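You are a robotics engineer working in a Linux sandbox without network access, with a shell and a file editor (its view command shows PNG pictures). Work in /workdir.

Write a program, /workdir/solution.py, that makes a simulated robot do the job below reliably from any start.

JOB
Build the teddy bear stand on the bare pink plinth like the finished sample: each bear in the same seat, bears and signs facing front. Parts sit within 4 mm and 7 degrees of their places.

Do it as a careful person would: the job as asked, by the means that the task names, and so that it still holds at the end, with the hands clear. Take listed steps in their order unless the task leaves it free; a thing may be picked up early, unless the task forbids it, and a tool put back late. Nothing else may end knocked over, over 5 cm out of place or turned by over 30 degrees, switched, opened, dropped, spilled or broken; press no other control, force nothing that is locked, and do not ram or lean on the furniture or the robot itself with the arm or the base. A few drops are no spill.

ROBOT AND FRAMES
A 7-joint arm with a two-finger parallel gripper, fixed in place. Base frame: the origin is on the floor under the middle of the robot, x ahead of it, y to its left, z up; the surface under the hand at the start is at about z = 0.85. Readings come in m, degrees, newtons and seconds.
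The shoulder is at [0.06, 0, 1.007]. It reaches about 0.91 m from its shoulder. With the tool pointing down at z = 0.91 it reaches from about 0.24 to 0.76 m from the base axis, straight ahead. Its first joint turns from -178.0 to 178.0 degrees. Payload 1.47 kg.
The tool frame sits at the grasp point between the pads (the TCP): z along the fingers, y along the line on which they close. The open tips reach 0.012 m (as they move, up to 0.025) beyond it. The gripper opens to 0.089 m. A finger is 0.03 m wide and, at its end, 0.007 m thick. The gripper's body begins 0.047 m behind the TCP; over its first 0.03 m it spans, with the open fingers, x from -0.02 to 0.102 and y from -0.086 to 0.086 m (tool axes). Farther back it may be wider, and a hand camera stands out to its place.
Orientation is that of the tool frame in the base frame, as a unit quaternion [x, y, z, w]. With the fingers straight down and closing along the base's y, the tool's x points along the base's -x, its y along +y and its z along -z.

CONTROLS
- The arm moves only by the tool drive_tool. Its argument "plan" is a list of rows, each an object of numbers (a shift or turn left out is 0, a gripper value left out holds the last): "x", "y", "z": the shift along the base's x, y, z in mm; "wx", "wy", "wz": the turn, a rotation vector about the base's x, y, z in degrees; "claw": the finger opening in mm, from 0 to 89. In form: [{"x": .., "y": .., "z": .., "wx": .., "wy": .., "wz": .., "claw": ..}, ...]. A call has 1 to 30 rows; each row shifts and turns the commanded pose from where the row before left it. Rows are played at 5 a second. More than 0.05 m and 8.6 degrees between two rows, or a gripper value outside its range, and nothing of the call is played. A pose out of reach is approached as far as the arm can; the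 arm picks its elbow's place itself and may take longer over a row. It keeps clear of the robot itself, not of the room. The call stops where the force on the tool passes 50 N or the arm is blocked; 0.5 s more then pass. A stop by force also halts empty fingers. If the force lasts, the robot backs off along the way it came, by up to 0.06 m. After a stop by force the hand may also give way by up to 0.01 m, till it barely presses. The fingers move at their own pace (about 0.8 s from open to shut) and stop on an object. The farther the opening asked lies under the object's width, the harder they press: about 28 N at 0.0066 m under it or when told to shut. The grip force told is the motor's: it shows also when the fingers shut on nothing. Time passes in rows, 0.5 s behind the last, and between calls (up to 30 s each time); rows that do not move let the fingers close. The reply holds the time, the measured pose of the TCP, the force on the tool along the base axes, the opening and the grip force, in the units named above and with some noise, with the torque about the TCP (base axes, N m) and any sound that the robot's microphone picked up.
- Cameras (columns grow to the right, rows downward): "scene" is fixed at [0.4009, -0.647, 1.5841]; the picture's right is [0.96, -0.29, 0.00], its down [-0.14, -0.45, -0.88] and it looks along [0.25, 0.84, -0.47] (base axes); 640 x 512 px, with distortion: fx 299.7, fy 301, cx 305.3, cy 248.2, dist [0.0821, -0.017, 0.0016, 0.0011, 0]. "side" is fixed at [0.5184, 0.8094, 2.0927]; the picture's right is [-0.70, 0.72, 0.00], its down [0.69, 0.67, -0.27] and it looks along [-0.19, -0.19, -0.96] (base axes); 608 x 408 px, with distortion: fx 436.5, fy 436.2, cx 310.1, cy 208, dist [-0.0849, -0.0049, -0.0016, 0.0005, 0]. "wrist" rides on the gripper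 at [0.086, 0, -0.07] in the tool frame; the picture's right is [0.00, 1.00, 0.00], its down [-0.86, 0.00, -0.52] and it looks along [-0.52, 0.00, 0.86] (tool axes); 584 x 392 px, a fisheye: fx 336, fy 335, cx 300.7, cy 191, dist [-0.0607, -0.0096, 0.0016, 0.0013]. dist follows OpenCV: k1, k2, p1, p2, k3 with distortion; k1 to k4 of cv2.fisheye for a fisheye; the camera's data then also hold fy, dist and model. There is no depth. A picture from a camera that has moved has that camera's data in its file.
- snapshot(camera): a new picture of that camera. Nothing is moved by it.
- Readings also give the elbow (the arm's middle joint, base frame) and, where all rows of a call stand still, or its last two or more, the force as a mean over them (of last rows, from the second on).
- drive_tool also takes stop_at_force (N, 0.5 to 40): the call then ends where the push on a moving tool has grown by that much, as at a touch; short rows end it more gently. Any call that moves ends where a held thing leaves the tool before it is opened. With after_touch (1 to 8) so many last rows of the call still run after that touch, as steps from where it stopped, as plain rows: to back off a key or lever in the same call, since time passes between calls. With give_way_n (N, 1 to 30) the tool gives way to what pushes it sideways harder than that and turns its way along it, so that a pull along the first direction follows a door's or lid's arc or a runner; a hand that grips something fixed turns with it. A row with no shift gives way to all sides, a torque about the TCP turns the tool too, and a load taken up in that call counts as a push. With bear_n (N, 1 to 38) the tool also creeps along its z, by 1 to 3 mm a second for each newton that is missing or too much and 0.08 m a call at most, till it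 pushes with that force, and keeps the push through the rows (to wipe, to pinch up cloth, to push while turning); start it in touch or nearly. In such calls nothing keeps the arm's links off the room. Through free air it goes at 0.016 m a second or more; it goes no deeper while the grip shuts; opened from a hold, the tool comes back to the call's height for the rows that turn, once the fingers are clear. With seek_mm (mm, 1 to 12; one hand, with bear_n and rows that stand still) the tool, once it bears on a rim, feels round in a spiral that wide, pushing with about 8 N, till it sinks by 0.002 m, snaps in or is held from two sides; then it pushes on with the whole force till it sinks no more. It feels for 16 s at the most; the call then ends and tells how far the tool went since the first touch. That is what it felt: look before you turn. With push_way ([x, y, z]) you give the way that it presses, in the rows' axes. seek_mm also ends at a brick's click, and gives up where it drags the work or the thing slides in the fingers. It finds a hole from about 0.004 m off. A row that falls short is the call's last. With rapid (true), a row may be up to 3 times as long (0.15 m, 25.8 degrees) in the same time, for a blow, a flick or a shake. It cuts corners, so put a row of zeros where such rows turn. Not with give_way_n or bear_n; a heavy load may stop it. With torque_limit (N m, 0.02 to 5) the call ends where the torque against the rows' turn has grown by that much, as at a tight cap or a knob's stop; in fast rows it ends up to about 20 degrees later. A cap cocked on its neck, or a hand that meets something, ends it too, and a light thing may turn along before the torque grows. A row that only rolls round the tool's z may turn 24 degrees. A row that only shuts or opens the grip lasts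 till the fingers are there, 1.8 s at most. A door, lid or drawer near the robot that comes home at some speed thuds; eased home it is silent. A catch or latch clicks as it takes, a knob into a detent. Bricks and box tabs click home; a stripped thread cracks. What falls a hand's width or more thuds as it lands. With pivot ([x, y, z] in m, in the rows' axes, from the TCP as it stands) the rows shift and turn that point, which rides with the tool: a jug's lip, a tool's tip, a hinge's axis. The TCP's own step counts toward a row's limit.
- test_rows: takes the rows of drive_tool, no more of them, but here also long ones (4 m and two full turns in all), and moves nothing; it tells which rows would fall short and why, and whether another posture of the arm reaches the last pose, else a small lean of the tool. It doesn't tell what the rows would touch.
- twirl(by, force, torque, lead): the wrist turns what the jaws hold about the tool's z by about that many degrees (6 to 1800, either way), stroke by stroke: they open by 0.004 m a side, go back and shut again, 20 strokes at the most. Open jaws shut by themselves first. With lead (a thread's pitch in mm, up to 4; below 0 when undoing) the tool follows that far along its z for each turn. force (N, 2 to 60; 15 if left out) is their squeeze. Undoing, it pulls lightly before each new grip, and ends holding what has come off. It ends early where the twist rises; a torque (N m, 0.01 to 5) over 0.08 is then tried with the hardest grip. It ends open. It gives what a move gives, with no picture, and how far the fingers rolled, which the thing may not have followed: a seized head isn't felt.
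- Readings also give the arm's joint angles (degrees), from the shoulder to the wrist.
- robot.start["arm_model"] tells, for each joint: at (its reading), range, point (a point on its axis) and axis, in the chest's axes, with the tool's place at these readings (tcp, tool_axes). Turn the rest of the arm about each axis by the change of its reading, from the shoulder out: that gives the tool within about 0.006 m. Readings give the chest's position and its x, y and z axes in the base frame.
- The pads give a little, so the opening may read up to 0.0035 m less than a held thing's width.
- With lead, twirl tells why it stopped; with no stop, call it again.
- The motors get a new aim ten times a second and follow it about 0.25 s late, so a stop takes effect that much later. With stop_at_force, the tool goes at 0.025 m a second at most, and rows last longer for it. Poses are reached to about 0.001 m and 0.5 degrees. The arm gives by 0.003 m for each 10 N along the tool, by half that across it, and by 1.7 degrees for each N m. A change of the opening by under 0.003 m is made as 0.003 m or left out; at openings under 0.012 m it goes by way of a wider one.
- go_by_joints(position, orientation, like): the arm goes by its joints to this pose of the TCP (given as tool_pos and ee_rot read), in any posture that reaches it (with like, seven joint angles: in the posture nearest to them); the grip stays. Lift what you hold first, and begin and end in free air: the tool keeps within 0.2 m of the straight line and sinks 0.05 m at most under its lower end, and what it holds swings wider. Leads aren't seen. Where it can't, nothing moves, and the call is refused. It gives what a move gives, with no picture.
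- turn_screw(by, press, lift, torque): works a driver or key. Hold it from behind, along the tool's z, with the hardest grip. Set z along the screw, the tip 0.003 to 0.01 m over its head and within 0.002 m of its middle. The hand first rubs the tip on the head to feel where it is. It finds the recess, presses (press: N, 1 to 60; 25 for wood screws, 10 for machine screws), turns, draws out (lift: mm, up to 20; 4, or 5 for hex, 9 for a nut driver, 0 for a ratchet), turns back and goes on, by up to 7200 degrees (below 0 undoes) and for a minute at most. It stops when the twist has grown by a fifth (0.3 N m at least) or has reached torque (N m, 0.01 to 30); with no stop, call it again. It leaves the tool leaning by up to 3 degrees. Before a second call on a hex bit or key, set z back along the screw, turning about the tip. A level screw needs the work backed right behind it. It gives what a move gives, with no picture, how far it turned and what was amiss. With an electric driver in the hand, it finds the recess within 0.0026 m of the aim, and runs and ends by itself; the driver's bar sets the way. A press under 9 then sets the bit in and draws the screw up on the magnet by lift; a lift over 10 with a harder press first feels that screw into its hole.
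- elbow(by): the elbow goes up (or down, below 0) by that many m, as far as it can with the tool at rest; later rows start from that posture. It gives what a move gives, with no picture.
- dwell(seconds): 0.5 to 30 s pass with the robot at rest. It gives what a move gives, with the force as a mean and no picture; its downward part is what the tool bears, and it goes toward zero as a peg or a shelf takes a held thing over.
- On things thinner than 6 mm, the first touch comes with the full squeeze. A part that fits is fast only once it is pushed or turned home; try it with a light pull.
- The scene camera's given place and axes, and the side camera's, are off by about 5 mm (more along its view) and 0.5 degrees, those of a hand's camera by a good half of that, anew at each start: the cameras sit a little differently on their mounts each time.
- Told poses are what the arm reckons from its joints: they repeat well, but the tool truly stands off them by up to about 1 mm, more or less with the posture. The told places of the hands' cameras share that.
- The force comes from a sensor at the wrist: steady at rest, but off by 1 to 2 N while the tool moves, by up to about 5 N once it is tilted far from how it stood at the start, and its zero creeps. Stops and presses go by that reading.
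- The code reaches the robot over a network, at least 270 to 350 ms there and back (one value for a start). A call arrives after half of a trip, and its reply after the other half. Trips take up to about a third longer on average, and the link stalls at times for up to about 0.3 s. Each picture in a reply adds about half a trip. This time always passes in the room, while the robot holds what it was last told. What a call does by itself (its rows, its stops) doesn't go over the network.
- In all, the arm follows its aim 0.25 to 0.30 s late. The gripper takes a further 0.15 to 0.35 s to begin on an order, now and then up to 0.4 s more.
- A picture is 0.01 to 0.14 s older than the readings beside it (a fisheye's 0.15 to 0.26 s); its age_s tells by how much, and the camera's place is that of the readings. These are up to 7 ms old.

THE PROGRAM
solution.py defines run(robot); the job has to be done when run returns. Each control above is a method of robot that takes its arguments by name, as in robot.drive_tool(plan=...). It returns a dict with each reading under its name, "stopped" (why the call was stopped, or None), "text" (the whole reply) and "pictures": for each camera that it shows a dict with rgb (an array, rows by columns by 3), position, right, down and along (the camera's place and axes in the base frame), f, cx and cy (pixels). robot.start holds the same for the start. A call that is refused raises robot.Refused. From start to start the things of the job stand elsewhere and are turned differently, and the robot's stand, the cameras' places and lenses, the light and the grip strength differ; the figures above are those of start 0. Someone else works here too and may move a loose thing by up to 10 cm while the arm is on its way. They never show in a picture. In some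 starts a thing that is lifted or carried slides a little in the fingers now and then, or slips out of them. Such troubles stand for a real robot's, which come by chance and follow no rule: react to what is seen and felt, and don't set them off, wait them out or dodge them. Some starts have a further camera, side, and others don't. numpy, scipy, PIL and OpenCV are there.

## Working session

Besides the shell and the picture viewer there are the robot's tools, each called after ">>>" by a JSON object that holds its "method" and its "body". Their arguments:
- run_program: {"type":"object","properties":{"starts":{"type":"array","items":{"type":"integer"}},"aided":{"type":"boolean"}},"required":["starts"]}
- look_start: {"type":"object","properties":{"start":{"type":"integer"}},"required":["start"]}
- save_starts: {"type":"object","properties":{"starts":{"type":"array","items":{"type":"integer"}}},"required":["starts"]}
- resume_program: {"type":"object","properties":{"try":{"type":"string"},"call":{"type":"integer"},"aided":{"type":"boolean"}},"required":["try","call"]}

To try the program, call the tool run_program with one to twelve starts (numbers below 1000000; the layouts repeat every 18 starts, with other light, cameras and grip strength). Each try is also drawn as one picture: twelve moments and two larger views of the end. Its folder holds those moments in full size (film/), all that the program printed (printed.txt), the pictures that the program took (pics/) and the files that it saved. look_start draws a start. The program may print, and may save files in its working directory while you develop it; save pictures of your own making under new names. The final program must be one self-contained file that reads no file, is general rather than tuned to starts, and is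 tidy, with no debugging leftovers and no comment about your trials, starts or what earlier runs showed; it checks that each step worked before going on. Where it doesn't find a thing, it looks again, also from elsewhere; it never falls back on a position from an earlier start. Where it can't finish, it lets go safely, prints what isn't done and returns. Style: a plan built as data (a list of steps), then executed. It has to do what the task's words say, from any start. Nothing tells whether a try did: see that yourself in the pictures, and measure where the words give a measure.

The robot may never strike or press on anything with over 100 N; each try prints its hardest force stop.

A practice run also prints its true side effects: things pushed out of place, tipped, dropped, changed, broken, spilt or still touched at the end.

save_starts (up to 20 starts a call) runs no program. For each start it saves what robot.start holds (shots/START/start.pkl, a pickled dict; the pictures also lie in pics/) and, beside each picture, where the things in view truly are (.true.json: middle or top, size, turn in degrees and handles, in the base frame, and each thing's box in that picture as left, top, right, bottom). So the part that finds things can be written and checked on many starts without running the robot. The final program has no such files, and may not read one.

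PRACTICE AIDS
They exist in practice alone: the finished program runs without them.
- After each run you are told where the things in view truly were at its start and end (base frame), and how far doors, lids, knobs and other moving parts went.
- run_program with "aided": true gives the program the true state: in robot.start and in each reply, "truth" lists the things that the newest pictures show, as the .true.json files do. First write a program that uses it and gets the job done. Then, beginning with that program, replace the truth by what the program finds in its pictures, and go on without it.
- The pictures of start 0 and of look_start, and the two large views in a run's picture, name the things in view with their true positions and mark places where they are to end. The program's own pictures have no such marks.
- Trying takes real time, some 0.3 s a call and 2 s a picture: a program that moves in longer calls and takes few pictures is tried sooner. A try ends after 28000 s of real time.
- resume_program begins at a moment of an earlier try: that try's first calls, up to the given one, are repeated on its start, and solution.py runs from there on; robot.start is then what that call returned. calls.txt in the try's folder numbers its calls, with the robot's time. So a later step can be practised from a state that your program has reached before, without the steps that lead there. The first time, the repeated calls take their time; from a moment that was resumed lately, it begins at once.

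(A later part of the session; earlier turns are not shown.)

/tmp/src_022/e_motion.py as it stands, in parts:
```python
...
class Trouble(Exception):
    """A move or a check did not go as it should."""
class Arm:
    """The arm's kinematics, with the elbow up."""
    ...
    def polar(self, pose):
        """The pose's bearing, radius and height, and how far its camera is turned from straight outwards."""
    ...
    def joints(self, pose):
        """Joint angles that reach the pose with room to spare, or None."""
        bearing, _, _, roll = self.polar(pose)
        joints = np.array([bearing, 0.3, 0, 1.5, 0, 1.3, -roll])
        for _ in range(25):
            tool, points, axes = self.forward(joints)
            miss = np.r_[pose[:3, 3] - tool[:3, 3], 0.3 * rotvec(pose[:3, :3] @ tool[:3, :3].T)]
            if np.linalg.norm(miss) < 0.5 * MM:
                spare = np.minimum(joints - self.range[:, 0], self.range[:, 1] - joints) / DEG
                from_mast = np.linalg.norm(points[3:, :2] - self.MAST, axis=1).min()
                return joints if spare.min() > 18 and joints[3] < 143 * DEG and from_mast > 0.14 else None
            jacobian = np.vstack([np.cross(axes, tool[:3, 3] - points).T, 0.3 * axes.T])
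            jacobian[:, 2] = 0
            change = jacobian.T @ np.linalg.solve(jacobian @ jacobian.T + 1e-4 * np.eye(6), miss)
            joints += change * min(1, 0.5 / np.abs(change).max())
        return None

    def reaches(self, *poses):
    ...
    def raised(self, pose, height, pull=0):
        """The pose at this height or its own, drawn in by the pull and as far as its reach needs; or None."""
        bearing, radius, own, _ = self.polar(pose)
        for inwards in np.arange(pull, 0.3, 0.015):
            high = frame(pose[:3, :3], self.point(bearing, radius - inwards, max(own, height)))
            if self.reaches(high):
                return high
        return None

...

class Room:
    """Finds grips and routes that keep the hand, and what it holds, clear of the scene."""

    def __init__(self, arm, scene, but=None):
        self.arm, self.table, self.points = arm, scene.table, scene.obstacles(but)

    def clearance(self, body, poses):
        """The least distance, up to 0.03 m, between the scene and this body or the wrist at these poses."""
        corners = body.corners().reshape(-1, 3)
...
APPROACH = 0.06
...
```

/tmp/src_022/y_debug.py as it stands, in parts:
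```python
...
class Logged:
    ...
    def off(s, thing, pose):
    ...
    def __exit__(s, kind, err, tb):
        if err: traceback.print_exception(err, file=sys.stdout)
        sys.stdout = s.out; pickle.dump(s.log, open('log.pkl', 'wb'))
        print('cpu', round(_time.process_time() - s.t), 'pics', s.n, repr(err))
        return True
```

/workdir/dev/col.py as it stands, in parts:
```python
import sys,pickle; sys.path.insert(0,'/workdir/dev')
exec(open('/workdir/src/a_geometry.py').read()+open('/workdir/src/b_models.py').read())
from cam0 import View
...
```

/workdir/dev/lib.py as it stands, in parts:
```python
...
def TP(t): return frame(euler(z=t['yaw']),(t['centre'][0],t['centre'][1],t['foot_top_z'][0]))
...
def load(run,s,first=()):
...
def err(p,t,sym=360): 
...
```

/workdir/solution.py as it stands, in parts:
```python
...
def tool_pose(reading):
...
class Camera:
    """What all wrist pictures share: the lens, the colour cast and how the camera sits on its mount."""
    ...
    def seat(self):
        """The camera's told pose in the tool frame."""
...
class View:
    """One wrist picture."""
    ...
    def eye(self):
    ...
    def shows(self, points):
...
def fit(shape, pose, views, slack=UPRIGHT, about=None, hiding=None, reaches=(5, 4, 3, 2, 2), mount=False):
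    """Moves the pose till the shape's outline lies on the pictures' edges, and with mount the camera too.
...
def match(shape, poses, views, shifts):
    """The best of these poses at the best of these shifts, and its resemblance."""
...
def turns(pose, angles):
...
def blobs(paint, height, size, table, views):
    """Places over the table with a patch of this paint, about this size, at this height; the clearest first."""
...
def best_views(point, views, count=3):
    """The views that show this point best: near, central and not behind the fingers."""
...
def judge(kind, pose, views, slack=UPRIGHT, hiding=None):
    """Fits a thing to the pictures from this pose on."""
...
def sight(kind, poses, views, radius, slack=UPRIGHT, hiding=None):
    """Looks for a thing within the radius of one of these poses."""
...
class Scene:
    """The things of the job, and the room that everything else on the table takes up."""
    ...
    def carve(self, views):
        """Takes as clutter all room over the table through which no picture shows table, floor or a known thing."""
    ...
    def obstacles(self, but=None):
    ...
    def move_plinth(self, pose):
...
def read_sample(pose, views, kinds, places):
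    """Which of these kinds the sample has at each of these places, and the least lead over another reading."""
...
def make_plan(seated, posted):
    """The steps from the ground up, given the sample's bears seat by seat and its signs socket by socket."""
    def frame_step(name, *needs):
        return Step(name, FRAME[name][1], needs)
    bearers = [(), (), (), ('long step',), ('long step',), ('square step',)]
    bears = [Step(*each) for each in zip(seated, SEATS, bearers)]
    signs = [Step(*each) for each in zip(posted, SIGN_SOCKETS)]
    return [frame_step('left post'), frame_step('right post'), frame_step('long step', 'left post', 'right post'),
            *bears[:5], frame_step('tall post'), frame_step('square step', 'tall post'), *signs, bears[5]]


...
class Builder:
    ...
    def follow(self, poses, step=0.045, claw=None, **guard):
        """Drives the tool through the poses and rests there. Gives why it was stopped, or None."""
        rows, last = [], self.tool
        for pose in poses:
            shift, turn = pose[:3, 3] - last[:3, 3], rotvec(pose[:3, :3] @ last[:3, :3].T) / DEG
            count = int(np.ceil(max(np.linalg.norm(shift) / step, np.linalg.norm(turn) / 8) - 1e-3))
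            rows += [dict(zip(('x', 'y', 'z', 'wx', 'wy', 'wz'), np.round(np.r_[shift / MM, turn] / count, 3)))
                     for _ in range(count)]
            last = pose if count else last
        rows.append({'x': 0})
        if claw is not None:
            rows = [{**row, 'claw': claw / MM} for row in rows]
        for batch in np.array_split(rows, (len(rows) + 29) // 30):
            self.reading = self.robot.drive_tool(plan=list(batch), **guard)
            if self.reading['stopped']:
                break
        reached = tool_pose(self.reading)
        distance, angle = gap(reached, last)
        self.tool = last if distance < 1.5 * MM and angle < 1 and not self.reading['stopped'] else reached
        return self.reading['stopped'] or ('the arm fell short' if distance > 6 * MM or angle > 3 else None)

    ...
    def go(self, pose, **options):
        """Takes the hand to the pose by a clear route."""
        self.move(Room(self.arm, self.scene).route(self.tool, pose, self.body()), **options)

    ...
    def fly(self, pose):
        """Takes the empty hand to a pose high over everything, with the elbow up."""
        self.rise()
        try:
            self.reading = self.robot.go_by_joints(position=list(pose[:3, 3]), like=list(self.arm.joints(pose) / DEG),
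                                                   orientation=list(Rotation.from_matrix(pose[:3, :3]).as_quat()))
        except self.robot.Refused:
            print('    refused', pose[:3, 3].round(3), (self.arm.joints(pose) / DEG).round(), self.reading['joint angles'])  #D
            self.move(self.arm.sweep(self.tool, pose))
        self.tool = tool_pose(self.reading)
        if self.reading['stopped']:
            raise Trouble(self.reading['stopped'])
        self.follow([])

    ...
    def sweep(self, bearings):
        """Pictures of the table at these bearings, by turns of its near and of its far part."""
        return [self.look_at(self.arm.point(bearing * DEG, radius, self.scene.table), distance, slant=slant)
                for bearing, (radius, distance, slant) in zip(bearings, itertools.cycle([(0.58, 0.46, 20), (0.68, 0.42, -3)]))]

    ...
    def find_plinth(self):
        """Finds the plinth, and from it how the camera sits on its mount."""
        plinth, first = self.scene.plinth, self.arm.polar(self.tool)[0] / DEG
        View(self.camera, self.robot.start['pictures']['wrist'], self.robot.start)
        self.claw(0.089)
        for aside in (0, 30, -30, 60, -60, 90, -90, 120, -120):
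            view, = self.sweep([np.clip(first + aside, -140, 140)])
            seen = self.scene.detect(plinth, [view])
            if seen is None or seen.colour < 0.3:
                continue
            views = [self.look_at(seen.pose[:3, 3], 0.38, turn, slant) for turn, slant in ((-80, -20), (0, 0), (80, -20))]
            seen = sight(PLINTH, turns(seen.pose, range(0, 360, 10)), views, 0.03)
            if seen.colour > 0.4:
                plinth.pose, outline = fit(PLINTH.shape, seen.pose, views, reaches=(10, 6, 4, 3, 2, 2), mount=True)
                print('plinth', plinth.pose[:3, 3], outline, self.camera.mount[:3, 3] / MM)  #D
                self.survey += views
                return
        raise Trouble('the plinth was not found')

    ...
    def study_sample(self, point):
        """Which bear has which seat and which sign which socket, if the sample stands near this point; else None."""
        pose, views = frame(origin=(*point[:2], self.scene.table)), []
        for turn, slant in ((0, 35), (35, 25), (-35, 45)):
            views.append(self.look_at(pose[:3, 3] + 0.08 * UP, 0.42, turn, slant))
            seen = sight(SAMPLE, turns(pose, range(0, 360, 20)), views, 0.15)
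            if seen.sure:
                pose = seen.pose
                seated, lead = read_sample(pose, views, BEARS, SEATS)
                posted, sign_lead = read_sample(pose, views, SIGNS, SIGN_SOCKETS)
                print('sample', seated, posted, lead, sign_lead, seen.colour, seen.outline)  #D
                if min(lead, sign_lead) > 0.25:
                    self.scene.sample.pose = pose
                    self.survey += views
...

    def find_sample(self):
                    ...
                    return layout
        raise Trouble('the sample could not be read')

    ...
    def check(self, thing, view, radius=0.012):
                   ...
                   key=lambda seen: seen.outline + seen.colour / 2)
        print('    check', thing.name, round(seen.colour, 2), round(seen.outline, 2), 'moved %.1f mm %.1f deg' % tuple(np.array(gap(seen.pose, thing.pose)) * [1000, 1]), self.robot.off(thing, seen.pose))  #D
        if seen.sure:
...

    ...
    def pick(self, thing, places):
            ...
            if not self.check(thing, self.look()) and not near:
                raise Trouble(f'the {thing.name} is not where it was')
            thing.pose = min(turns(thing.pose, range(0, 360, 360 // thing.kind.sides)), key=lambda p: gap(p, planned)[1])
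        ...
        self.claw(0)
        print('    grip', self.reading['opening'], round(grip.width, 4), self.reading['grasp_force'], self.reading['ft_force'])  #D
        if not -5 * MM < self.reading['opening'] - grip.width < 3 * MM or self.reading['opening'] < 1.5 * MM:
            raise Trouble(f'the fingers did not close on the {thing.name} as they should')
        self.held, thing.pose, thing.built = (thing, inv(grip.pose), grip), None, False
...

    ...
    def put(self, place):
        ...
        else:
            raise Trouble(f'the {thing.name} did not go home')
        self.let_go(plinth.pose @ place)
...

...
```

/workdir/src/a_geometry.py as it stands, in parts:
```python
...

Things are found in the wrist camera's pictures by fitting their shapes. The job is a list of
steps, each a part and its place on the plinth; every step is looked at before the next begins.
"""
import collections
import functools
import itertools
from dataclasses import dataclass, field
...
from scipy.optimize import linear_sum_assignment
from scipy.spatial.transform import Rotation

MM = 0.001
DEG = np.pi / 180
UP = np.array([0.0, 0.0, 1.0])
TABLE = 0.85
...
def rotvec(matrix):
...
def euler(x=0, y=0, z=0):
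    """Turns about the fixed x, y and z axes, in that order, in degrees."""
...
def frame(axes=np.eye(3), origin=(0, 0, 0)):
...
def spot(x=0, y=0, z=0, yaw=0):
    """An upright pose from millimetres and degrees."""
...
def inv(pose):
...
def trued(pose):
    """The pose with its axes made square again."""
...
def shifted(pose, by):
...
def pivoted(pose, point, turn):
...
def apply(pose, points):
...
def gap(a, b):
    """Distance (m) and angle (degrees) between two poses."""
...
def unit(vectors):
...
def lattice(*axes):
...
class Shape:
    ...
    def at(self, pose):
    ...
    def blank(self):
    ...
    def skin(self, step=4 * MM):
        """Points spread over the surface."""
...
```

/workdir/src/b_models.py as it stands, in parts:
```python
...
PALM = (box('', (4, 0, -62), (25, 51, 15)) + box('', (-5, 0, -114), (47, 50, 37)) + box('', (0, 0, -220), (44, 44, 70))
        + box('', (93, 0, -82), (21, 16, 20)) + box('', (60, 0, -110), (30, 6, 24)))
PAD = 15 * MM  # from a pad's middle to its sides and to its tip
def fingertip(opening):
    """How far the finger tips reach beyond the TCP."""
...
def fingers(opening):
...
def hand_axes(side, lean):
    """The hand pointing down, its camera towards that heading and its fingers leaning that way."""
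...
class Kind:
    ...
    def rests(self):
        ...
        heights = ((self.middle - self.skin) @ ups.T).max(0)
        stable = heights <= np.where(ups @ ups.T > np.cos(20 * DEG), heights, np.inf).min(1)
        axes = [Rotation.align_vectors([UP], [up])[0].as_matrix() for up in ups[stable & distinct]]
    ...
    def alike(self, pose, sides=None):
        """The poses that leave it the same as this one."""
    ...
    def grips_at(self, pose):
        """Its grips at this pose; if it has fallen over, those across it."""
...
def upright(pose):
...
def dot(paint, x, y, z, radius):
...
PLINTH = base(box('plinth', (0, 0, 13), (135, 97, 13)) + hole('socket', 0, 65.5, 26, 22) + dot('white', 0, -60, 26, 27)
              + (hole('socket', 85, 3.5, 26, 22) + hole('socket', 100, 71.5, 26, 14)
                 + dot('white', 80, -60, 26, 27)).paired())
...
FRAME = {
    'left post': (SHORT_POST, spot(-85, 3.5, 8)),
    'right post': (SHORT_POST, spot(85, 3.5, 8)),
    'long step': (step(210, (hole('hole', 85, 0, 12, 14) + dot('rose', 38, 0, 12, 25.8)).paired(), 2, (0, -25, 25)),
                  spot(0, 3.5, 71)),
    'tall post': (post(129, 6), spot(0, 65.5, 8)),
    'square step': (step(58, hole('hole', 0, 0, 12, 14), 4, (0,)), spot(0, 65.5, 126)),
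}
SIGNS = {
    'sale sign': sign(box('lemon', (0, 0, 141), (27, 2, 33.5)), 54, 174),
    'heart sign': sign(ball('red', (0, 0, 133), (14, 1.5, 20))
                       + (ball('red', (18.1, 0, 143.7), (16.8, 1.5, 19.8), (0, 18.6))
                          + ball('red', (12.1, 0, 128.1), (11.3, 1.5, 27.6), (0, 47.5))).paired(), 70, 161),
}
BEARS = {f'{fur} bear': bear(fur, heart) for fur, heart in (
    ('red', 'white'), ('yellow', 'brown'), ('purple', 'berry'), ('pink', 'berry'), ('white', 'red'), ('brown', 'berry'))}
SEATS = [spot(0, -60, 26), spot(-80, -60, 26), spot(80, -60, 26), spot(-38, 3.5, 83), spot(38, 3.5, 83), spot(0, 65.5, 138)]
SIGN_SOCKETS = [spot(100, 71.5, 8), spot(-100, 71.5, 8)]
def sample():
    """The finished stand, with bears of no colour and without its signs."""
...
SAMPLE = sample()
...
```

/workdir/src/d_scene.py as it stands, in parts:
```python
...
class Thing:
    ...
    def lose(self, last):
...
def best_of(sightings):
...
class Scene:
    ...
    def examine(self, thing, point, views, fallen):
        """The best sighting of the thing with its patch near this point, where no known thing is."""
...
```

```bash
cd /workdir && python - <<'E'
def sub(f,a,b,n=1):
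    s=open(f).read(); assert s.count(a)>=1,(f,a); open(f,'w').write(s.replace(a,b) if n==0 else s.replace(a,b,n))
B,M='src/b_models.py','src/e_motion.py'
sub(B,"stable = heights <= np.where(ups @ ups.T > np.cos(20 * DEG), heights, np.inf).min(1)","stable = (heights <= np.where(ups @ ups.T > np.cos(20 * DEG), heights, np.inf).min(1)) | (ups[:, 2] > 0.999)")
sub(M,"from_mast = np.linalg.norm(points[3:, :2] - self.MAST, axis=1).min()","from_mast = np.linalg.norm(np.linspace(points[3], points[5], 8)[:, :2] - self.MAST, axis=1).min()")
sub(M,"from_mast > 0.14","from_mast > 0.12")
sub(M,'''        """The pose at this height or its own, drawn in by the pull and as far as its reach needs; or None."""''','''        """The pose at this height or its own, drawn in by the pull and as far as its reach needs; or None."""''')
s=open(M).read(); i=s.index('class Room:')
s=s[:i]+'''APPROACH = 0.06  # the straight way in to a part
HOVER = 0.015  # how far a part is lifted clear of what bore it


def backed(pose, by):
    return shifted(pose, -by * pose[:3, 2])


def lowest(body, pose):
    return apply(pose, body.corners())[..., 2].min()


class Room:
    """Finds grips and routes that keep the hand, and what it holds, clear of the scene."""

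    def __init__(self, arm, scene, but=None):
        self.arm, self.points = arm, scene.obstacles(but)

    def clearance(self, body, poses):
        """The least distance, up to 0.03 m, between the scene and this body or the wrist at these poses."""
        corners = body.corners().reshape(-1, 3)
        least, low, high = 0.03, corners.min(0) - 0.03, corners.max(0) + 0.03
        for pose in poses:
            local = apply(inv(pose), self.points)
            local = local[((local > low) & (local < high)).all(1)]
            back = unit((self.arm.shoulder - pose[:3, 3]) * [1, 1, 0])
            wrist = pose[:3, 3] - 0.25 * pose[:3, 2] + 0.076 * unit(back - pose[:3, 2] * (back @ pose[:3, 2]))
            tall = self.points[self.points[:, 2] > wrist[2] - 0.09]
            along = np.clip((tall - wrist) @ back, 0, 0.15)
            least = min(least, body.distance(local).min(initial=1), lowest(PALM, pose) - TABLE - 4 * MM,
                        np.linalg.norm(tall - wrist - along[:, None] * back, axis=1).min(initial=1) - 0.055)
        return least

    def route(self, start, end, body):
        """Up, across and down, as low as leaves room to spare."""
        best, best_cost = None, np.inf
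        tight = min(0.01, self.clearance(body, [start, end]) - MM)
        floor = TABLE + 0.02 + max(pose[2, 3] - lowest(body, pose) for pose in (start, end))
        level = max(floor, min(start[2, 3], end[2, 3]))
        for cost, rise, pull in sorted((rise + 1.5 * pull, rise, pull)
                                       for rise in np.arange(0, 0.3, 0.015) for pull in (0, 0.05, 0.1)):
            if cost >= best_cost:
                break
            first, last = (self.arm.raised(pose, level + rise, pull) for pose in (start, end))
            if first is None or last is None:
                continue
            up, across, down = self.arm.sweep(start, first), self.arm.sweep(first, last), self.arm.sweep(last, end)
            room, legs = self.clearance(body, [first] + across), self.clearance(body, up + down)
            cost += 15 * max(0, 0.018 - room) + 30 * max(0, tight - legs) + (min(room, legs) < min(tight, 2 * MM))
            if cost < best_cost and self.arm.reaches(*across[::2]):
                best, best_cost = up + across + down, cost
        print('    route', round(best_cost, 3), best and round(max(p[2, 3] for p in best), 3), round(tight, 4))  #D
        if best_cost >= 1:
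            raise Trouble('there is no clear way')
        return best

    def spread(self, grip, poses):
        """The opening that leaves most room round the part and the fingers at these poses, and that room."""
        options = []
        for side in (8 * MM, 4.5 * MM):
            opening = min(grip.width + 2 * side, 0.088)
            room = self.clearance(PALM + fingers(opening), poses)
            options.append((min(room, 1.5 * side), opening))
            if room > 1.5 * side:
                break
        return max(options)[::-1]

    def choose(self, kind, pose, places):
        """The best grip on a part at this pose that also serves at one of the places, and that place; or None."""
        options, lift = [], (kind.sunk + HOVER) * UP
        for grip, place in itertools.product(kind.grips_at(pose), places):
            take, put = pose @ grip.pose, place @ grip.pose
            if max(take[2, 2], put[2, 2]) < -0.5:
                rolls = np.array([self.arm.polar(take)[3], self.arm.polar(put)[3]]) / np.pi
                leans = (np.arcsin([take[2, 0], put[2, 0]]) / DEG - 8) / 45
                cost = grip.cost + 0.5 * (leans @ leans + rolls @ rolls) + 0.3 * np.ptp(rolls)
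                options.append((cost + 2 * gap(pose, place)[0], grip, place, take, put))
        best, best_cost, at_take = None, np.inf, {}
        for cost, grip, place, take, put in sorted(options, key=lambda option: option[0]):
            if cost >= best_cost:
                break
            if grip not in at_take:
                at_take[grip] = self.room_for(grip, [take, backed(take, 0.025), shifted(take, lift), backed(take, APPROACH)])
            if at_take[grip] < MM:
                continue
            rooms = np.array([at_take[grip], self.room_for(grip, [put, shifted(put, lift)])])
            cost += (((0.012 - rooms) / 0.009) ** 2).sum() * 2
            if rooms.min() > MM and cost < best_cost:
                best, best_cost = (grip, place), cost
                note = rooms  #D
        if best:  #D
            print('    grip', round(best_cost, 2), note.round(4), 'lean', [round(np.arcsin((p @ best[0].pose)[2, 0]) / DEG) for p in (pose, best[1])], 'w', round(best[0].width, 4), 'roll', [round(self.arm.polar(p @ best[0].pose)[3] / DEG) for p in (pose, best[1])])  #D
        return best

    def room_for(self, grip, poses):
        """The room round the fingers at these poses; none if the first is too low or one is out of reach."""
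        usable = lowest(fingers(grip.width), poses[0]) > TABLE + 0.5 * MM and self.arm.reaches(poses[0], poses[-1])
        return self.spread(grip, poses)[1] if usable else 0

    def free_places(self, kind, lie, spots):
        """Poses in which a part can be set down, lying as given, on the freest of these spots of the table."""
        bulk, near = kind.bulk.at(lie), cKDTree(self.points[:, :2])
        spots = spots[[0.42 < np.linalg.norm(spot[:2] - self.arm.shoulder[:2]) < 0.64 for spot in spots]]
        table, free, places = cKDTree(spots[:, :2]), near.query(spots[:, :2])[0], []
        for _ in range(8):
            if not free.size or free.max() < 0.02:
                break
            middle = spots[free.argmax()]
            free[np.linalg.norm(spots - middle, axis=1) < 0.07] = 0
            for turn in turns(frame(origin=middle), range(0, 360, 30)):
                under = apply(turn, bulk.skin(0.01))[:, :2]
                if near.query(under)[0].min() > 0.015 and table.query(under)[0].max() < 0.05:
                    places.append(turn @ lie)
        return places


'''
open(M,'w').write(s)
sub('src/a_geometry.py','from scipy.spatial.transform','from scipy.spatial import cKDTree\nfrom scipy.spatial.transform')
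E
cat > src/f_builder.py <<'E'
# ---------------------------------------------------------------- moving and looking

@dataclass(eq=False)
class Hold:
    thing: Thing
    grip: Grip
    pose: np.ndarray  # of the part, in the tool frame


class Mover:
    """Drives the arm and the fingers."""
    SAFE = TABLE + 0.28  # for the TCP over everything

    def __init__(self, robot):
        self.robot, self.reading, self.tool = robot, robot.start, tool_pose(robot.start)
        self.arm, self.scene, self.held = Arm(robot.start), Scene(), None

    def room(self, but=None):
        return Room(self.arm, self.scene, but)

    def follow(self, poses, step=0.045, claw=None, **guard):
        """Drives the tool through the poses and rests there. Gives why it was stopped, or None."""
        rows, last = [], self.tool
        for pose in poses:
            shift, turn = pose[:3, 3] - last[:3, 3], rotvec(pose[:3, :3] @ last[:3, :3].T) / DEG
            count = int(np.ceil(max(np.linalg.norm(shift) / step, np.linalg.norm(turn) / 8) - 1e-3))
            rows += [dict(zip(('x', 'y', 'z', 'wx', 'wy', 'wz'), np.round(np.r_[shift / MM, turn] / count, 3)))
                     for _ in range(count)]
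            last = pose if count else last
        rows.append({'x': 0})
        if claw is not None:
            rows = [{**row, 'claw': claw / MM} for row in rows]
        for batch in np.array_split(rows, (len(rows) + 29) // 30):
            self.reading = self.robot.drive_tool(plan=list(batch), **guard)
            if self.reading['stopped']:
                break
        reached = tool_pose(self.reading)
        distance, angle = gap(reached, last)
        self.tool = trued(last) if distance < 1.5 * MM and angle < 1 and not self.reading['stopped'] else reached
        return self.reading['stopped'] or ('the arm fell short' if distance > 6 * MM or angle > 3 else None)

    def move(self, poses, **options):
        stopped = self.follow(poses, **options)
        if stopped:
            raise Trouble(stopped)

    def claw(self, opening):
        self.reading = self.robot.drive_tool(plan=[{'claw': opening / MM}])

    def holding(self):
        return self.held is not None and self.reading['opening'] > max(self.held.grip.width / 2, 1.5 * MM)

    def body(self):
        hand = PALM + fingers(self.reading['opening'])
        return hand + self.held.thing.kind.bulk.at(self.held.pose) if self.held else hand

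    def go(self, pose, **options):
        """Takes the hand to the pose by a clear route."""
        self.move(self.room().route(self.tool, pose, self.body()), **options)

    def above(self, pose):
        high = self.arm.raised(pose, self.SAFE)
        return shifted(pose, (self.SAFE - pose[2, 3]) * UP) if high is None else high

    def rise(self):
        if self.tool[2, 3] < self.SAFE - 0.015:
            try:
                self.go(self.above(self.tool))
            except Trouble:
                self.follow([shifted(self.tool, (self.SAFE - self.tool[2, 3]) * UP)], stop_at_force=10)

    def jump(self, pose):
        """Goes to the pose by the joints, with the elbow up. Gives whether the robot found a way."""
        joints = self.arm.joints(pose)
        if joints is None:
            return False
        try:
            self.reading = self.robot.go_by_joints(position=list(pose[:3, 3]), like=list(joints / DEG),
                                                   orientation=list(Rotation.from_matrix(pose[:3, :3]).as_quat()))
        except self.robot.Refused:
            print('    refused', pose[:3, 3].round(3), (joints / DEG).round(), self.reading['joint angles'])  #D
            return False
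        self.tool = tool_pose(self.reading)
        if self.reading['stopped']:
            raise Trouble(self.reading['stopped'])
        self.follow([])
        return True

    def fly(self, pose):
        """Takes the hand to a pose high over everything; if need be by way of one halfway there."""
        self.rise()
        bearing = np.clip((self.arm.polar(self.tool)[0] + self.arm.polar(pose)[0]) / 2, -80 * DEG, 80 * DEG)
        halfway = frame(hand_axes(bearing / DEG, 0), self.arm.point(bearing, 0.4, self.SAFE + 0.05))
        if not (self.jump(pose) or (self.jump(halfway) and self.jump(pose))):
            raise Trouble('the arm cannot get there')


class Lookout(Mover):
    """Keeps the scene up to date with the wrist camera."""
    SETTLED = np.array([1.5 * MM, 1.5 * MM, 0.5 * MM, 0.1 * DEG, 0.1 * DEG, 0.5 * DEG])

    def __init__(self, robot):
        super().__init__(robot)
        self.camera = Camera(robot.start['pictures']['wrist'])
        self.survey = []  # the overviews from before the work begins

    def look(self):
        view = View(self.camera, self.robot.snapshot(camera='wrist')['pictures']['wrist'], self.reading)
        self.tool = shifted(view.tool, 0.6 * (self.tool - view.tool)[:3, 3])
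        return view

    def look_at(self, target, ways):
        """Pictures of the target from high up, as near as can be to each (distance, turn from its bearing, slant)."""
        bearing, views = self.arm.polar(frame(origin=target))[0] / DEG, []
        aim = apply(self.camera.seat, np.array([0, -0.08, 1.0])) - self.camera.seat[:3, 3]
        options = lattice(np.arange(-0.08, 0.25, 0.04), np.arange(-60, 61, 15), np.arange(-36, 60, 6))
        for way in ways:
            for distance, turn, slant in way + options[np.argsort(np.linalg.norm(options / [0.08, 30, 15], axis=1))]:
                axes = hand_axes(bearing + turn, slant + 27)
                pose = frame(axes, target - axes @ (self.camera.seat[:3, 3] + distance * aim))
                if pose[2, 3] > self.SAFE - 0.01 and self.arm.reaches(pose):
                    with contextlib.suppress(Trouble):
                        self.fly(pose)
                        views.append(self.look())
                    break
        return views

    def look_round(self, target):
        return self.look_at(target, [(0.36, -70, -20), (0.36, 0, 22), (0.36, 70, -20)])

    def sweep(self, bearings):
        """Pictures of the table at these bearings, by turns of its near and of its far part."""
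        ways = itertools.cycle([(0.58, (0.46, 0, 20)), (0.68, (0.42, 0, -3))])
        return [view for bearing, (radius, way) in zip(bearings, ways)
                for view in self.look_at(self.arm.point(bearing * DEG, radius, TABLE), [way])]

    @property
    def bearing(self):
        return self.arm.polar(frame(origin=self.scene.plinth.middle))[0] / DEG

    def find_plinth(self):
        """Finds the plinth, and from it how the camera sits on its mount."""
        plinth, first = self.scene.plinth, self.arm.polar(self.tool)[0] / DEG
        View(self.camera, self.robot.start['pictures']['wrist'], self.robot.start)
        self.claw(0.089)
        for aside in (0, 30, -30, 60, -60, 90, -90, 120, -120):
            seen = best_of(self.scene.leads(plinth, self.sweep([np.clip(first + aside, -120, 120)])))
            if seen.colour < 0.3:
                continue
            views = self.look_at(seen.pose[:3, 3], [(0.38, -80, -20), (0.38, 0, 0), (0.38, 80, -20)]) 
            seen = sight(PLINTH, turns(seen.pose, range(0, 360, 10)), views, 0.03) if views else best_of([])
            if seen.colour > 0.4:
                pose, outline = fit(PLINTH.shape, seen.pose, views, reaches=(10, 6, 4, 3, 2, 2), mount=True)
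                print('plinth', pose[:3, 3], outline, self.camera.mount[:3, 3] / MM)  #D
                if outline > 0.65:
                    plinth.pose, self.survey = pose, views
                    return
                self.camera.mount = np.eye(4)
        raise Trouble('the plinth was not found')

    def study_sample(self, point):
        """Which bear has which seat and which sign which socket, if the sample stands near this point; else None."""
        pose, views = frame(origin=(*point[:2], TABLE)), []
        for way in ((0.42, 0, 35), (0.42, 35, 25), (0.42, -35, 45)):
            views += self.look_at(pose[:3, 3] + 0.08 * UP, [way])
            seen = sight(SAMPLE, turns(pose, range(0, 360, 20)), views, 0.15) if views else best_of([])
            if seen.likely:
                pose = seen.pose
                seated, lead = read_sample(pose, views, BEARS, SEATS)
                posted, sign_lead = read_sample(pose, views, SIGNS, SIGN_SOCKETS)
                print('sample', [n[:3] for n in seated + posted], np.round([lead, sign_lead, seen.colour, seen.outline], 2))  #D
                if min(lead, sign_lead) > 0.25:
                    self.scene.sample.pose = pose
                    self.survey += views
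                    return seated, posted
        return None

    def find_sample(self):
        for aside in (0, 55, -55, 90, -90):
            if aside:
                far = self.arm.point(np.clip(self.bearing + aside, -120, 120) * DEG, 0.85, TABLE)
                self.survey += self.look_at(far, [(0.55, 0, 40)])
            for point in blobs('plinth', TABLE + SAMPLE.patch[0], SAMPLE.patch[1], self.survey)[:3]:
                layout = np.linalg.norm(point - self.scene.plinth.middle) > 0.18 and self.study_sample(point)
                if layout:
                    return layout
        raise Trouble('the sample could not be read')

    def take_stock(self):
        """Finds all things and maps the table. Gives the sample's bears and signs."""
        self.find_plinth()
        self.survey += self.sweep(self.bearing + np.arange(-60, 61, 15))
        layout = self.find_sample()
        for sure in (True, False):
            for thing in self.scene.things:
                if thing.pose is None:
                    leads = self.scene.leads(thing, self.survey)
                    seen = best_of(leads) if sure else self.follow_up(thing, leads, self.survey, fallen=False)
                    thing.lose(self.scene.plinth.pose)
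                    if seen.certain if sure else seen.likely:
                        thing.pose = seen.pose
        self.scene.carve(self.survey)
        return layout

    def follow_up(self, thing, leads, views, fallen):
        """The best sighting after a closer look at the doubtful leads. The new pictures are added to the views."""
        sightings = []
        for seen in leads[:3]:
            if not seen.certain:
                point = apply(seen.pose, thing.kind.patch[0] * UP)
                close = self.look_round(point)
                views += close
                seen = self.scene.examine(thing, point, close, fallen)
            sightings.append(seen)
            if seen.certain:
                break
        return best_of(sightings)

    def search(self, thing, views):
        """Looks for a lost thing in these pictures, then round its last place, then over the whole table."""
        seen = best_of([])
        for more in (list, lambda: self.look_round(thing.middle), lambda: self.sweep(self.bearing + np.arange(-60, 61, 15))):
            views = views + more()
            if views:
                leads = self.scene.leads(thing, views, fallen=bool(thing.kind.grips))
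                seen = best_of([seen, self.follow_up(thing, leads, views, fallen=bool(thing.kind.grips))])
            if seen.certain:
                break
        if seen.likely:
            thing.pose = seen.pose
            self.scene.clutter = self.scene.clutter[thing.kind.bulk.at(seen.pose).distance(self.scene.clutter) > 0.015]
            print('    found', thing.name, round(seen.colour, 2), round(seen.outline, 2), self.robot.off(thing, seen.pose))  #D

    def check(self, thing, views):
        """Whether the pictures show the thing about where it was; if so, it is there from now on."""
        kind, hiding = thing.kind, self.scene.hiding(thing, thing.pose)
        sides = 2 if kind.lettered else kind.sides
        seen = judge(kind, thing.pose, views, hiding=hiding)
        angles = range(0, 360 // sides, 15) if upright(thing.pose) else (0, -10, 10)
        moved = sight(kind, turns(thing.pose, angles), views, 0.015, hiding)
        if moved.merit > seen.merit + 0.05:
            seen = moved
            seen.pose = min(kind.alike(seen.pose, sides), key=lambda pose: gap(pose, thing.pose)[1])
        print('    check', thing.name, round(seen.colour, 2), round(seen.outline, 2), 'moved %.1f mm %.1f deg' % tuple(np.array(gap(seen.pose, thing.pose)) * [1000, 1]), self.robot.off(thing, seen.pose))  #D
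        if seen.likely:
            thing.pose = seen.pose
        return seen.likely

    def check_plinth(self, views):
        """Whether the pictures show the plinth where it was; if clearly so, its pose is taken from them."""
        plinth = self.scene.plinth
        hiding = self.scene.hiding(plinth, plinth.pose)
        if self.held:
            carried = self.held.thing.kind.shape.at(self.tool @ self.held.pose).blank()
            hiding = hiding + carried if hiding else carried
        pose, outline = fit(PLINTH.shape, plinth.pose, views, self.SETTLED, hiding=hiding)
        print('    plinth', round(outline, 2), ((pose - plinth.pose)[:3, 3] / MM).round(1), round(gap(pose, plinth.pose)[1], 2))  #D
        if outline > 0.7:
            self.scene.move_plinth(pose)
        return outline > 0.45

    def refind_plinth(self, views):
        """Looks for the plinth round its last place."""
        plinth = self.scene.plinth
        seen = sight(PLINTH, turns(plinth.pose, range(-90, 91, 10)), views, 0.12)
        pose, outline = fit(PLINTH.shape, seen.pose, views, hiding=self.scene.hiding(plinth, seen.pose))
        print('    plinth again', round(seen.colour, 2), round(outline, 2), gap(pose, plinth.pose))  #D
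        if outline > 0.55:
            self.scene.move_plinth(pose)

    def check_held(self, view):
        """Finds how the part sits in the fingers: as it did, unless a slide fits the picture clearly better."""
        kind, pose = self.held.thing.kind, view.tool @ self.held.pose
        about = view.tool @ frame(origin=(0, 0, fingertip(self.held.grip.width) - PAD))
        firm = np.array([1.5 * MM, 0.5 * MM, 0.3 * MM, 0.3 * DEG, 0.3 * DEG, 0.4 * DEG])
        loose = np.array([5 * MM, 1 * MM, 5 * MM, 1.5 * DEG, 5 * DEG, 1.5 * DEG])
        seen = judge(kind, pose, [view], firm, about=about)
        slid = [judge(kind, pose, [view], loose, about=about)]
        if seen.outline < 0.7:
            line = np.arange(-12, 13, 3) * MM
            shifts = lattice(line, [0], line) @ view.tool[:3, :3].T
            for angles in np.arange(-42, 42, 4).reshape(-1, 3):
                poses = [pivoted(pose, about[:3, 3], angle * DEG * about[:3, 1]) for angle in angles]
                slid.append(judge(kind, match(kind.shape, poses, [view], shifts)[0], [view], loose, about=about))
        print('    held %.2f %.2f | %.2f %.2f' % (seen.colour, seen.outline, best_of(slid).colour, best_of(slid).outline), end=' ')  #D
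        if best_of(slid).merit > seen.merit + 0.15:
            seen = best_of(slid)
            print('SLID', end=' ')  #D
        change = inv(about) @ seen.pose @ self.held.grip.pose @ inv(view.tool) @ about  #D
        print((change[:3, 3] / MM).round(1), (rotvec(change[:3, :3]) / DEG).round(1), self.robot.off(self.held.thing, seen.pose))  #D
        self.held.pose = inv(view.tool) @ seen.pose

    def audit(self, point, spared=()):
        """Looks round this point, checks all things in good view but the spared, and searches for what is lost."""
        views = self.look_round(point)
        plinth = self.scene.plinth
        if views and np.linalg.norm(plinth.middle - point) < 0.2 and not self.check_plinth(views):
            self.refind_plinth(views)
        for thing in self.scene.others():
            seeing = best_views(thing.middle, views)
            near = np.linalg.norm(thing.middle - point) < 0.2 and len(seeing) > 1
            if near and thing.kind.grips and thing.name not in spared and not self.check(thing, seeing):
                thing.lose(thing.pose)
        for thing in self.scene.parts.values():
            if thing.pose is None and thing.name not in spared:
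                self.search(thing, views if np.linalg.norm(thing.middle - point) < 0.12 else [])


# ---------------------------------------------------------------- the job

@dataclass
class Step:
    part: str
    place: np.ndarray  # on the plinth
    needs: tuple = ()  # the parts that bear it


def make_plan(seated, posted):
    """The steps from the ground up, given the sample's bears seat by seat and its signs socket by socket."""
    def frame_step(name, *needs):
        return Step(name, FRAME[name][1], needs)
    bearers = [(), (), (), ('long step',), ('long step',), ('square step',)]
    bears = [Step(*each) for each in zip(seated, SEATS, bearers)]
    signs = [Step(*each) for each in zip(posted, SIGN_SOCKETS)]
    return [frame_step('left post'), frame_step('right post'), frame_step('long step', 'left post', 'right post'),
            *bears[:5], frame_step('tall post'), frame_step('square step', 'tall post'), *signs, bears[5]]


class Builder(Lookout):
    """Works through the plan."""
    TRIES = 7  # for each step
    CLOSE = 2.8 * MM, 5  # how far and by how many degrees a part may be seen off its place
    HOPS = [radius * MM * euler(z=angle)[0] for radius, count in ((0, 3), (0.9, 5), (1.8, 8), (2.8, 10))
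            for angle in np.arange(count) * 360 / count]  # where to try a part that meets the rim of its hole

    def __init__(self, robot):
        super().__init__(robot)
        self.plan, self.tries = [], collections.Counter()

    # ---- one part

    def pick(self, thing, grip):
        take = thing.pose @ grip.pose
        opening, _ = self.room(but=thing).spread(grip, [take, backed(take, 0.025)])
        self.fly(self.above(backed(take, APPROACH)))
        view = self.look()
        if view.shows(thing.middle) and not self.check(thing, [view]):
            raise Trouble(f'the {thing.name} is not where it was')
        self.go(backed(thing.pose @ grip.pose, APPROACH), claw=opening)
        if not self.check(thing, [self.look()]) or gap(thing.pose @ grip.pose, take)[1] > 12:
            raise Trouble(f'the {thing.name} is not as it was')
        take = thing.pose @ grip.pose
        self.move([backed(take, APPROACH - 0.005)])
        self.move([take], step=0.005, stop_at_force=8)
        self.check(thing, [self.look()])
        if gap(thing.pose @ grip.pose, take)[0] > 4 * MM or gap(thing.pose @ grip.pose, take)[1] > 8:
            raise Trouble(f'the {thing.name} has moved')
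        self.move([thing.pose @ grip.pose], step=0.005, stop_at_force=8)
        self.claw(0)
        print('    grip', self.reading['opening'], round(grip.width, 4), self.reading['grasp_force'], self.reading['ft_force'])  #D
        if abs(self.reading['opening'] - grip.width) > (5 if upright(thing.pose) else 9) * MM or self.reading['opening'] < MM:
            self.claw(opening)
            raise Trouble(f'the fingers did not close on the {thing.name} as they should')
        self.held = Hold(thing, grip, inv(grip.pose))
        thing.lose(thing.pose)
        self.move([shifted(self.tool, (thing.kind.sunk + HOVER) * UP)], step=0.012)

    def line_up(self, place, height):
        """Brings the held part to this height over its place, guided by the camera; gives the tool's pose for it."""
        kind = self.held.thing.kind
        skew = min(1, 0.5 * MM / kind.bulk.half[0, 0] / DEG) if kind.sunk else 2
        for _ in range(5):
            view = self.look()
            self.check_held(view)
            self.check_plinth([view])
            part, goal = self.tool @ self.held.pose, shifted(self.scene.plinth.pose @ place, height * UP)
            distance, angle = gap(part, goal)
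            if distance < 2.5 * MM and angle < skew:
                break
            tool = goal @ inv(self.held.pose) if angle > skew else shifted(self.tool, (goal - part)[:3, 3])
            if angle > 4 and self.room().room_for(self.held.grip, [shifted(tool, -height * UP), tool]) < MM:
                raise Trouble(f'the {self.held.thing.name} has turned too far in the fingers')
            self.move([shifted(tool, max(0, part[2, 3] - goal[2, 3]) * UP), tool], step=0.01)
        return shifted(self.tool, (goal - self.tool @ self.held.pose)[:3, 3])

    def lower(self, over, height, force):
        """Lowers the held part from this pose till it is borne; gives how much higher that is than expected."""
        self.follow([over, shifted(over, -(height + 8 * MM) * UP)], step=0.003, stop_at_force=force)
        high = self.tool[2, 3] - over[2, 3] + height
        print('    seated', round(high / MM, 1), self.reading['ft_force'])  #D
        if not self.holding():
            raise Trouble(f'the {self.held.thing.name} slipped out')
        if not self.reading['stopped'] and high < -7 * MM:
            raise Trouble(f'nothing bears the {self.held.thing.name}')
        return high

    def put(self, place):
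        """Sets the held part at this place on the plinth."""
        thing, plinth = self.held.thing, self.scene.plinth
        sunk = thing.kind.sunk
        self.go(shifted(plinth.pose @ place, (sunk + HOVER) * UP) @ inv(self.held.pose))
        if not self.check_plinth([self.look()]):
            self.refind_plinth(self.look_at(plinth.middle, [(0.4, 0, 0)]) or [self.look()])
            self.go(shifted(plinth.pose @ place, (sunk + HOVER) * UP) @ inv(self.held.pose))
        height = sunk + 3 * MM
        for aside in self.HOPS if sunk else self.HOPS[:2]:
            high = self.lower(shifted(self.line_up(place, height), aside), height, 6 if sunk else 4)
            if high < max(sunk / 2, 5 * MM):
                self.let_go(plinth.pose @ place)
                return
            self.move([shifted(self.tool, max(height - high, 3 * MM) * UP)])
        raise Trouble(f'the {thing.name} did not go home')

    def set_down(self, pose):
        """Sets the held part on the table at this pose."""
        for _ in range(2):
            self.go(shifted(pose, HOVER * UP) @ inv(self.held.pose))
            self.check_held(self.look())
        self.lower(shifted(pose, HOVER * UP) @ inv(self.held.pose), HOVER, 4)
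        self.let_go(pose)

    def let_go(self, pose):
        """Leaves the held part where it is borne, and checks that it stands at this pose."""
        thing, away = self.held.thing, shifted(self.tool, 0.045 * UP)
        self.claw(self.room().spread(self.held.grip, [self.tool, away])[0])
        self.held, thing.pose = None, pose
        self.move([away], step=0.02)
        if not self.check(thing, [self.look()]):
            raise Trouble(f'the {thing.name} is not seen where it was put')

    # ---- one step

    def stations(self, step, room):
        """Where the part may go next, the best first: its place, somewhere upright, somewhere as it lies."""
        thing, plinth = self.scene.parts[step.part], self.scene.plinth.pose
        kind = thing.kind
        if self.ready(step) and (upright(thing.pose) or kind.lettered):
            yield kind.alike(plinth @ step.place), True
        if kind.lettered:
            yield kind.alike(plinth @ step.place, 4), True
        else:
            yield room.free_places(kind, np.eye(4), self.scene.bare), False
        if kind.holds and not upright(thing.pose):
            yield room.free_places(kind, min(kind.rests, key=lambda rest: -rest[2, :3] @ thing.pose[2, :3]), self.scene.bare), False

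    def do(self, step):
        thing = self.scene.parts[step.part]
        if thing.pose is None:
            self.search(thing, [])
        if thing.pose is None:
            self.tries[step.part] += 2
            return
        room = self.room(but=thing)
        for places, on_plinth in self.stations(step, room):
            choice = room.choose(thing.kind, thing.pose, places)
            if choice:
                grip, place = choice
                local = inv(self.scene.plinth.pose) @ place
                self.pick(thing, grip)
                self.put(local) if on_plinth else self.set_down(place)
                return
        raise Trouble(f'there is no grip on the {thing.name}')

    def free_hand(self):
        """Sets down whatever the fingers still hold, and takes the hand up."""
        if self.holding():
            thing = self.held.thing
            with contextlib.suppress(Trouble):
                self.move([shifted(self.tool, (thing.kind.sunk + HOVER) * UP)], step=0.012)
                self.set_down(self.parking())
        if self.holding():
            self.follow([shifted(self.tool, (TABLE - self.tool[2, 3]) * UP)], step=0.004, stop_at_force=4)
            self.claw(min(self.reading['opening'] + 0.012, 0.089))
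        if self.held:
            self.held.thing.lose(self.tool @ self.held.pose)
            self.held = None
        self.follow([shifted(self.tool, 0.03 * UP)], step=0.012)
        self.rise()
        self.claw(0.089)

    def parking(self):
        """The nearest free place on the table for the held part."""
        room, part = self.room(), self.tool @ self.held.pose
        places = room.free_places(self.held.thing.kind, np.eye(4), self.scene.bare)
        for place in sorted(places, key=lambda place: np.dot(gap(place, part), [500, 1])):
            if room.room_for(self.held.grip, [place @ inv(self.held.pose)]) > 3 * MM:
                return place
        raise Trouble('there is no free place')

    # ---- the whole

    def in_place(self, step):
        thing = self.scene.parts[step.part]
        return thing.pose is not None and any(np.less(gap(thing.pose, place), self.CLOSE).all()
                                              for place in thing.kind.alike(self.scene.plinth.pose @ step.place))

    def bearers(self):
        """The parts that are known to be in place because they bear others that are."""
        names = set()
        for step in reversed(self.plan):
            if step.part in names or self.in_place(step):
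                names.update(step.needs)
        return names

    def open_steps(self):
        return [step for step in self.plan if step.part not in self.bearers() and not self.in_place(step)]

    def ready(self, step):
        """Whether what bears the part is in place, and nothing else lies where it is to go."""
        waiting = {other.part for other in self.open_steps()}
        place = self.scene.parts[step.part].kind.bulk.at(self.scene.plinth.pose @ step.place)
        others = [self.scene.parts[name] for name in waiting - {step.part}]
        return waiting.isdisjoint(step.needs) and all(
            place.distance(apply(other.pose, other.kind.skin)).min() > 0 for other in others if other.pose is not None)

    def next_step(self):
        """Parts that lie astray on the plinth come first, then the plan's order."""
        steps = [step for step in self.open_steps() if self.tries[step.part] < self.TRIES]
        things = [self.scene.parts[step.part] for step in steps]
        astray = [step for step, thing in zip(steps, things) if thing.pose is not None and self.scene.on_plinth(thing)]
        return next(iter(astray + [step for step in steps if self.ready(step)]), None)

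    def given_up(self):
        return {name for name, count in self.tries.items() if count >= self.TRIES}

    def work(self):
        """Does the steps that can be done; after any trouble it looks at how things stand."""
        while step := self.next_step():
            print(step.part, self.reading['clock'])  #D
            self.tries[step.part] += 1
            try:
                self.do(step)
            except (Trouble, self.robot.Refused) as trouble:
                print(f'{step.part}: {trouble}')
                self.free_hand()
                self.audit(self.scene.parts[step.part].middle, self.bearers() | self.given_up())

    def run(self):
        try:
            self.plan = make_plan(*self.take_stock())
            while True:
                self.work()
                print('final look', self.reading['clock'])  #D
                self.audit(self.scene.plinth.middle + 0.06 * UP, self.bearers() | self.given_up())
                if not self.next_step():
                    break
        except (Trouble, self.robot.Refused) as trouble:
            print(f'Stopped: {trouble}')
            self.free_hand()
        missing = [step.part for step in self.open_steps()] if self.plan else list(self.scene.parts)
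        print(f'Not in place: {", ".join(missing)}.' if missing else 'The stand is built.')


def run(robot):
    return debug_run(robot)  #D
    Builder(robot).run()
E
python - <<'E'
s=open('/workdir/src/a_geometry.py').read().replace('import collections\n','import collections\nimport contextlib\n'); open('/workdir/src/a_geometry.py','w').write(s)
s=open('/workdir/src/y_debug.py').read()
s=s.replace("""        sys.stdout = s.out; pickle""","""        sys.stdout = s.out; print(open('debug.txt').read().strip().split('\\n')[-1][:200]); pickle""")
s+='''
def debug_run(robot):
    robot = Logged(robot)
    with robot:
        Builder(robot).run()
'''
open('/workdir/src/y_debug.py','w').write(s)
E
sed -i 's/(0.38, 80, -20)\]) $/(0.38, 80, -20)])/' src/f_builder.py; python dev/make.py; python -m pyflakes solution.py 2>&1 | head
```

```text
1688 lines
python3.13: No module named pyflakes
```

```bash
cd /workdir && cat > dev/t10.py <<'E'
exec(open('dev/lib.py').read())
import io,contextlib
NAMES=Logged.NAMES
for s in map(int,sys.argv[1:]):
    cam,V,T=load('007',s); t=[t for t in T if 'plinth' in t['name']][0]
    sc=Scene(); sc.plinth.pose,o=fit(PLINTH.shape,TP(t),best_views(np.array(t['centre']),V,4),reaches=(10,6,4,3,2,2),mount=True)
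    ts=[t for t in T if 'sample' in t['name']]
    pts=[p for p in blobs('plinth',TABLE+SAMPLE.patch[0],SAMPLE.patch[1],V)[:3] if np.linalg.norm(p-sc.plinth.middle)>.18]
    seen=sight(SAMPLE,turns(frame(origin=(*pts[0][:2],TABLE)),range(0,360,20)),best_views(pts[0],V),.15); sc.sample.pose=seen.pose
    out=[f'{s} sample {seen.colour:.2f}/{seen.outline:.2f}']; t0=time.time()
    for th in sc.things[2:]:
        with contextlib.redirect_stdout(io.StringIO()): ls=sc.leads(th,V)
        name=NAMES.get(th.name,'pocket bear' if 'bear' in th.name else th.name)
        def e(l):
            t=min((t for t in T if t['name']==name),key=lambda t:np.linalg.norm(TP(t)[:3,3]-l.pose[:3,3])); return err(l.pose,t,360/th.kind.sides if th.name!='holder' else 180)
        if not ls: out.append(f'{th.name} NONE'); continue
        bad=np.abs(e(ls[0])[:3]).max()>3.5 or abs(e(ls[0])[3])>6
        if bad or not ls[0].certain: out.append(f'{th.name} '+' '.join(f'{l.colour:.2f}/{l.outline:.2f}'+('' if np.abs(e(l)[:3]).max()<3.5 and abs(e(l)[3])<6 else f'X{e(l)}' if l is ls[0] else 'x') for l in ls[:3]))
        elif len(ls)>1 and ls[1].merit>.6: out.append(f'({th.name} false {ls[1].colour:.2f}/{ls[1].outline:.2f})')
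        if ls[0].likely: th.pose=ls[0].pose
    sc.carve(V)
    print(' | '.join(out),round(time.time()-t0),'s bare',len(sc.bare),flush=True)
E
(python dev/t10.py 0 1 2 3 4 5 > /tmp/o1 2>&1 &  python dev/t10.py 6 7 8 9 10 11 > /tmp/o2 2>&1; wait); cat /tmp/o1 /tmp/o2
```

```text
0 sample 0.35/0.52 | tall post 0.46/0.66X[ 0.1 -0.4  0.1  6.3] | red bear 0.38/0.55 | white bear 0.36/0.26X[232.7 -31.6  -0.1 119.3] 0.20/0.26x 21 s bare 4149
1 sample 0.39/0.59 | red bear 0.42/0.59 | pink bear 0.57/0.48 0.13/0.57x 0.24/0.35x | white bear 0.42/0.49 0.40/0.30x 0.33/0.23x 19 s bare 4467
2 sample 0.39/0.63 | right post 0.43/0.64X[ 0.1 -0.2  0.  -6.4] 0.39/0.49x 0.42/0.34x | white bear 0.32/0.53 0.32/0.25x 0.24/0.25x 21 s bare 4208
3 sample 0.09/0.00 | heart sign 0.38/0.58 0.19/0.39x 0.20/0.37x | white bear 0.44/0.49 0.38/0.39x 0.28/0.28x 22 s bare 3720
4 sample 0.24/0.18 | red bear 0.39/0.57 | white bear 0.37/0.33X[181.2 -95.4  -0.1 172.8] 0.34/0.31x 0.48/0.16x 19 s bare 4419
5 sample 0.29/0.24 | sale sign 0.28/0.60 0.28/0.33x | red bear 0.30/0.55 | white bear 0.32/0.49 0.32/0.24x 0.18/0.29x 21 s bare 4325
6 sample 0.31/0.36 | (right post false 0.45/0.40) | red bear 0.32/0.53 | yellow bear 0.55/0.48 | white bear 0.47/0.54 0.20/0.37x 0.23/0.25x 22 s bare 4105
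7 sample 0.51/0.68 | right post 0.41/0.58 0.56/0.43x 0.38/0.29x | red bear 0.35/0.57 18 s bare 4482
8 sample 0.41/0.22 | left post 0.50/0.68X[ 0.8 -1.2  0.1 -6.6] 0.50/0.38x | (right post false 0.50/0.38) | (heart sign false 0.51/0.52) | white bear 0.44/0.53 0.17/0.32x 0.23/0.26x 21 s bare 4285
9 sample 0.28/0.39 | square step 0.29/0.44X[-895.8 1162.7   -0.    24.3] 0.23/0.40x 0.28/0.36x | red bear 0.35/0.59 | white bear 0.46/0.53 0.35/0.35x 0.38/0.32x 22 s bare 4273
10 sample 0.09/0.00 | holder 0.45/0.45 | heart sign 0.52/0.52 0.28/0.27x | red bear 0.37/0.55 | white bear 0.40/0.54 0.44/0.29x 0.35/0.29x 25 s bare 4530
11 sample 0.27/0.14 | holder 0.47/0.39 | left post 0.63/0.59X[5.1 0.7 0.6 5.3] | right post 0.60/0.57X[ 5.7  2.6 -0.  10.9] | tall post 0.50/0.67X[ 3.4  4.2  0.  -0.9] | square step 0.55/0.58X[ 3.7 -1.6  0.1 -1.1] | sale sign 0.54/0.46X[ 3.6 -0.   0.1 -3.7] 0.43/0.42x 0.36/0.24x | heart sign 0.40/0.49X[ 5.   1.6 -0.3  0.5] 0.26/0.25x 0.15/0.30x | red bear 0.35/0.36X[ 4.6 -0.3  0.  -1.2] | yellow bear 0.50/0.44X[ 5.4  1.5  0.2 -1.1] 0.08/0.42x | purple bear 0.58/0.40 0.36/0.46x 0.23/0.30x | pink bear 0.44/0.71X[-619.   791.1   -0.   161.5] | white bear 0.52/0.38 0.10/0.43x 0.18/0.35x | brown bear 0.54/0.35 0.19/0.31x 0.21/0.30x 24 s bare 3424
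```

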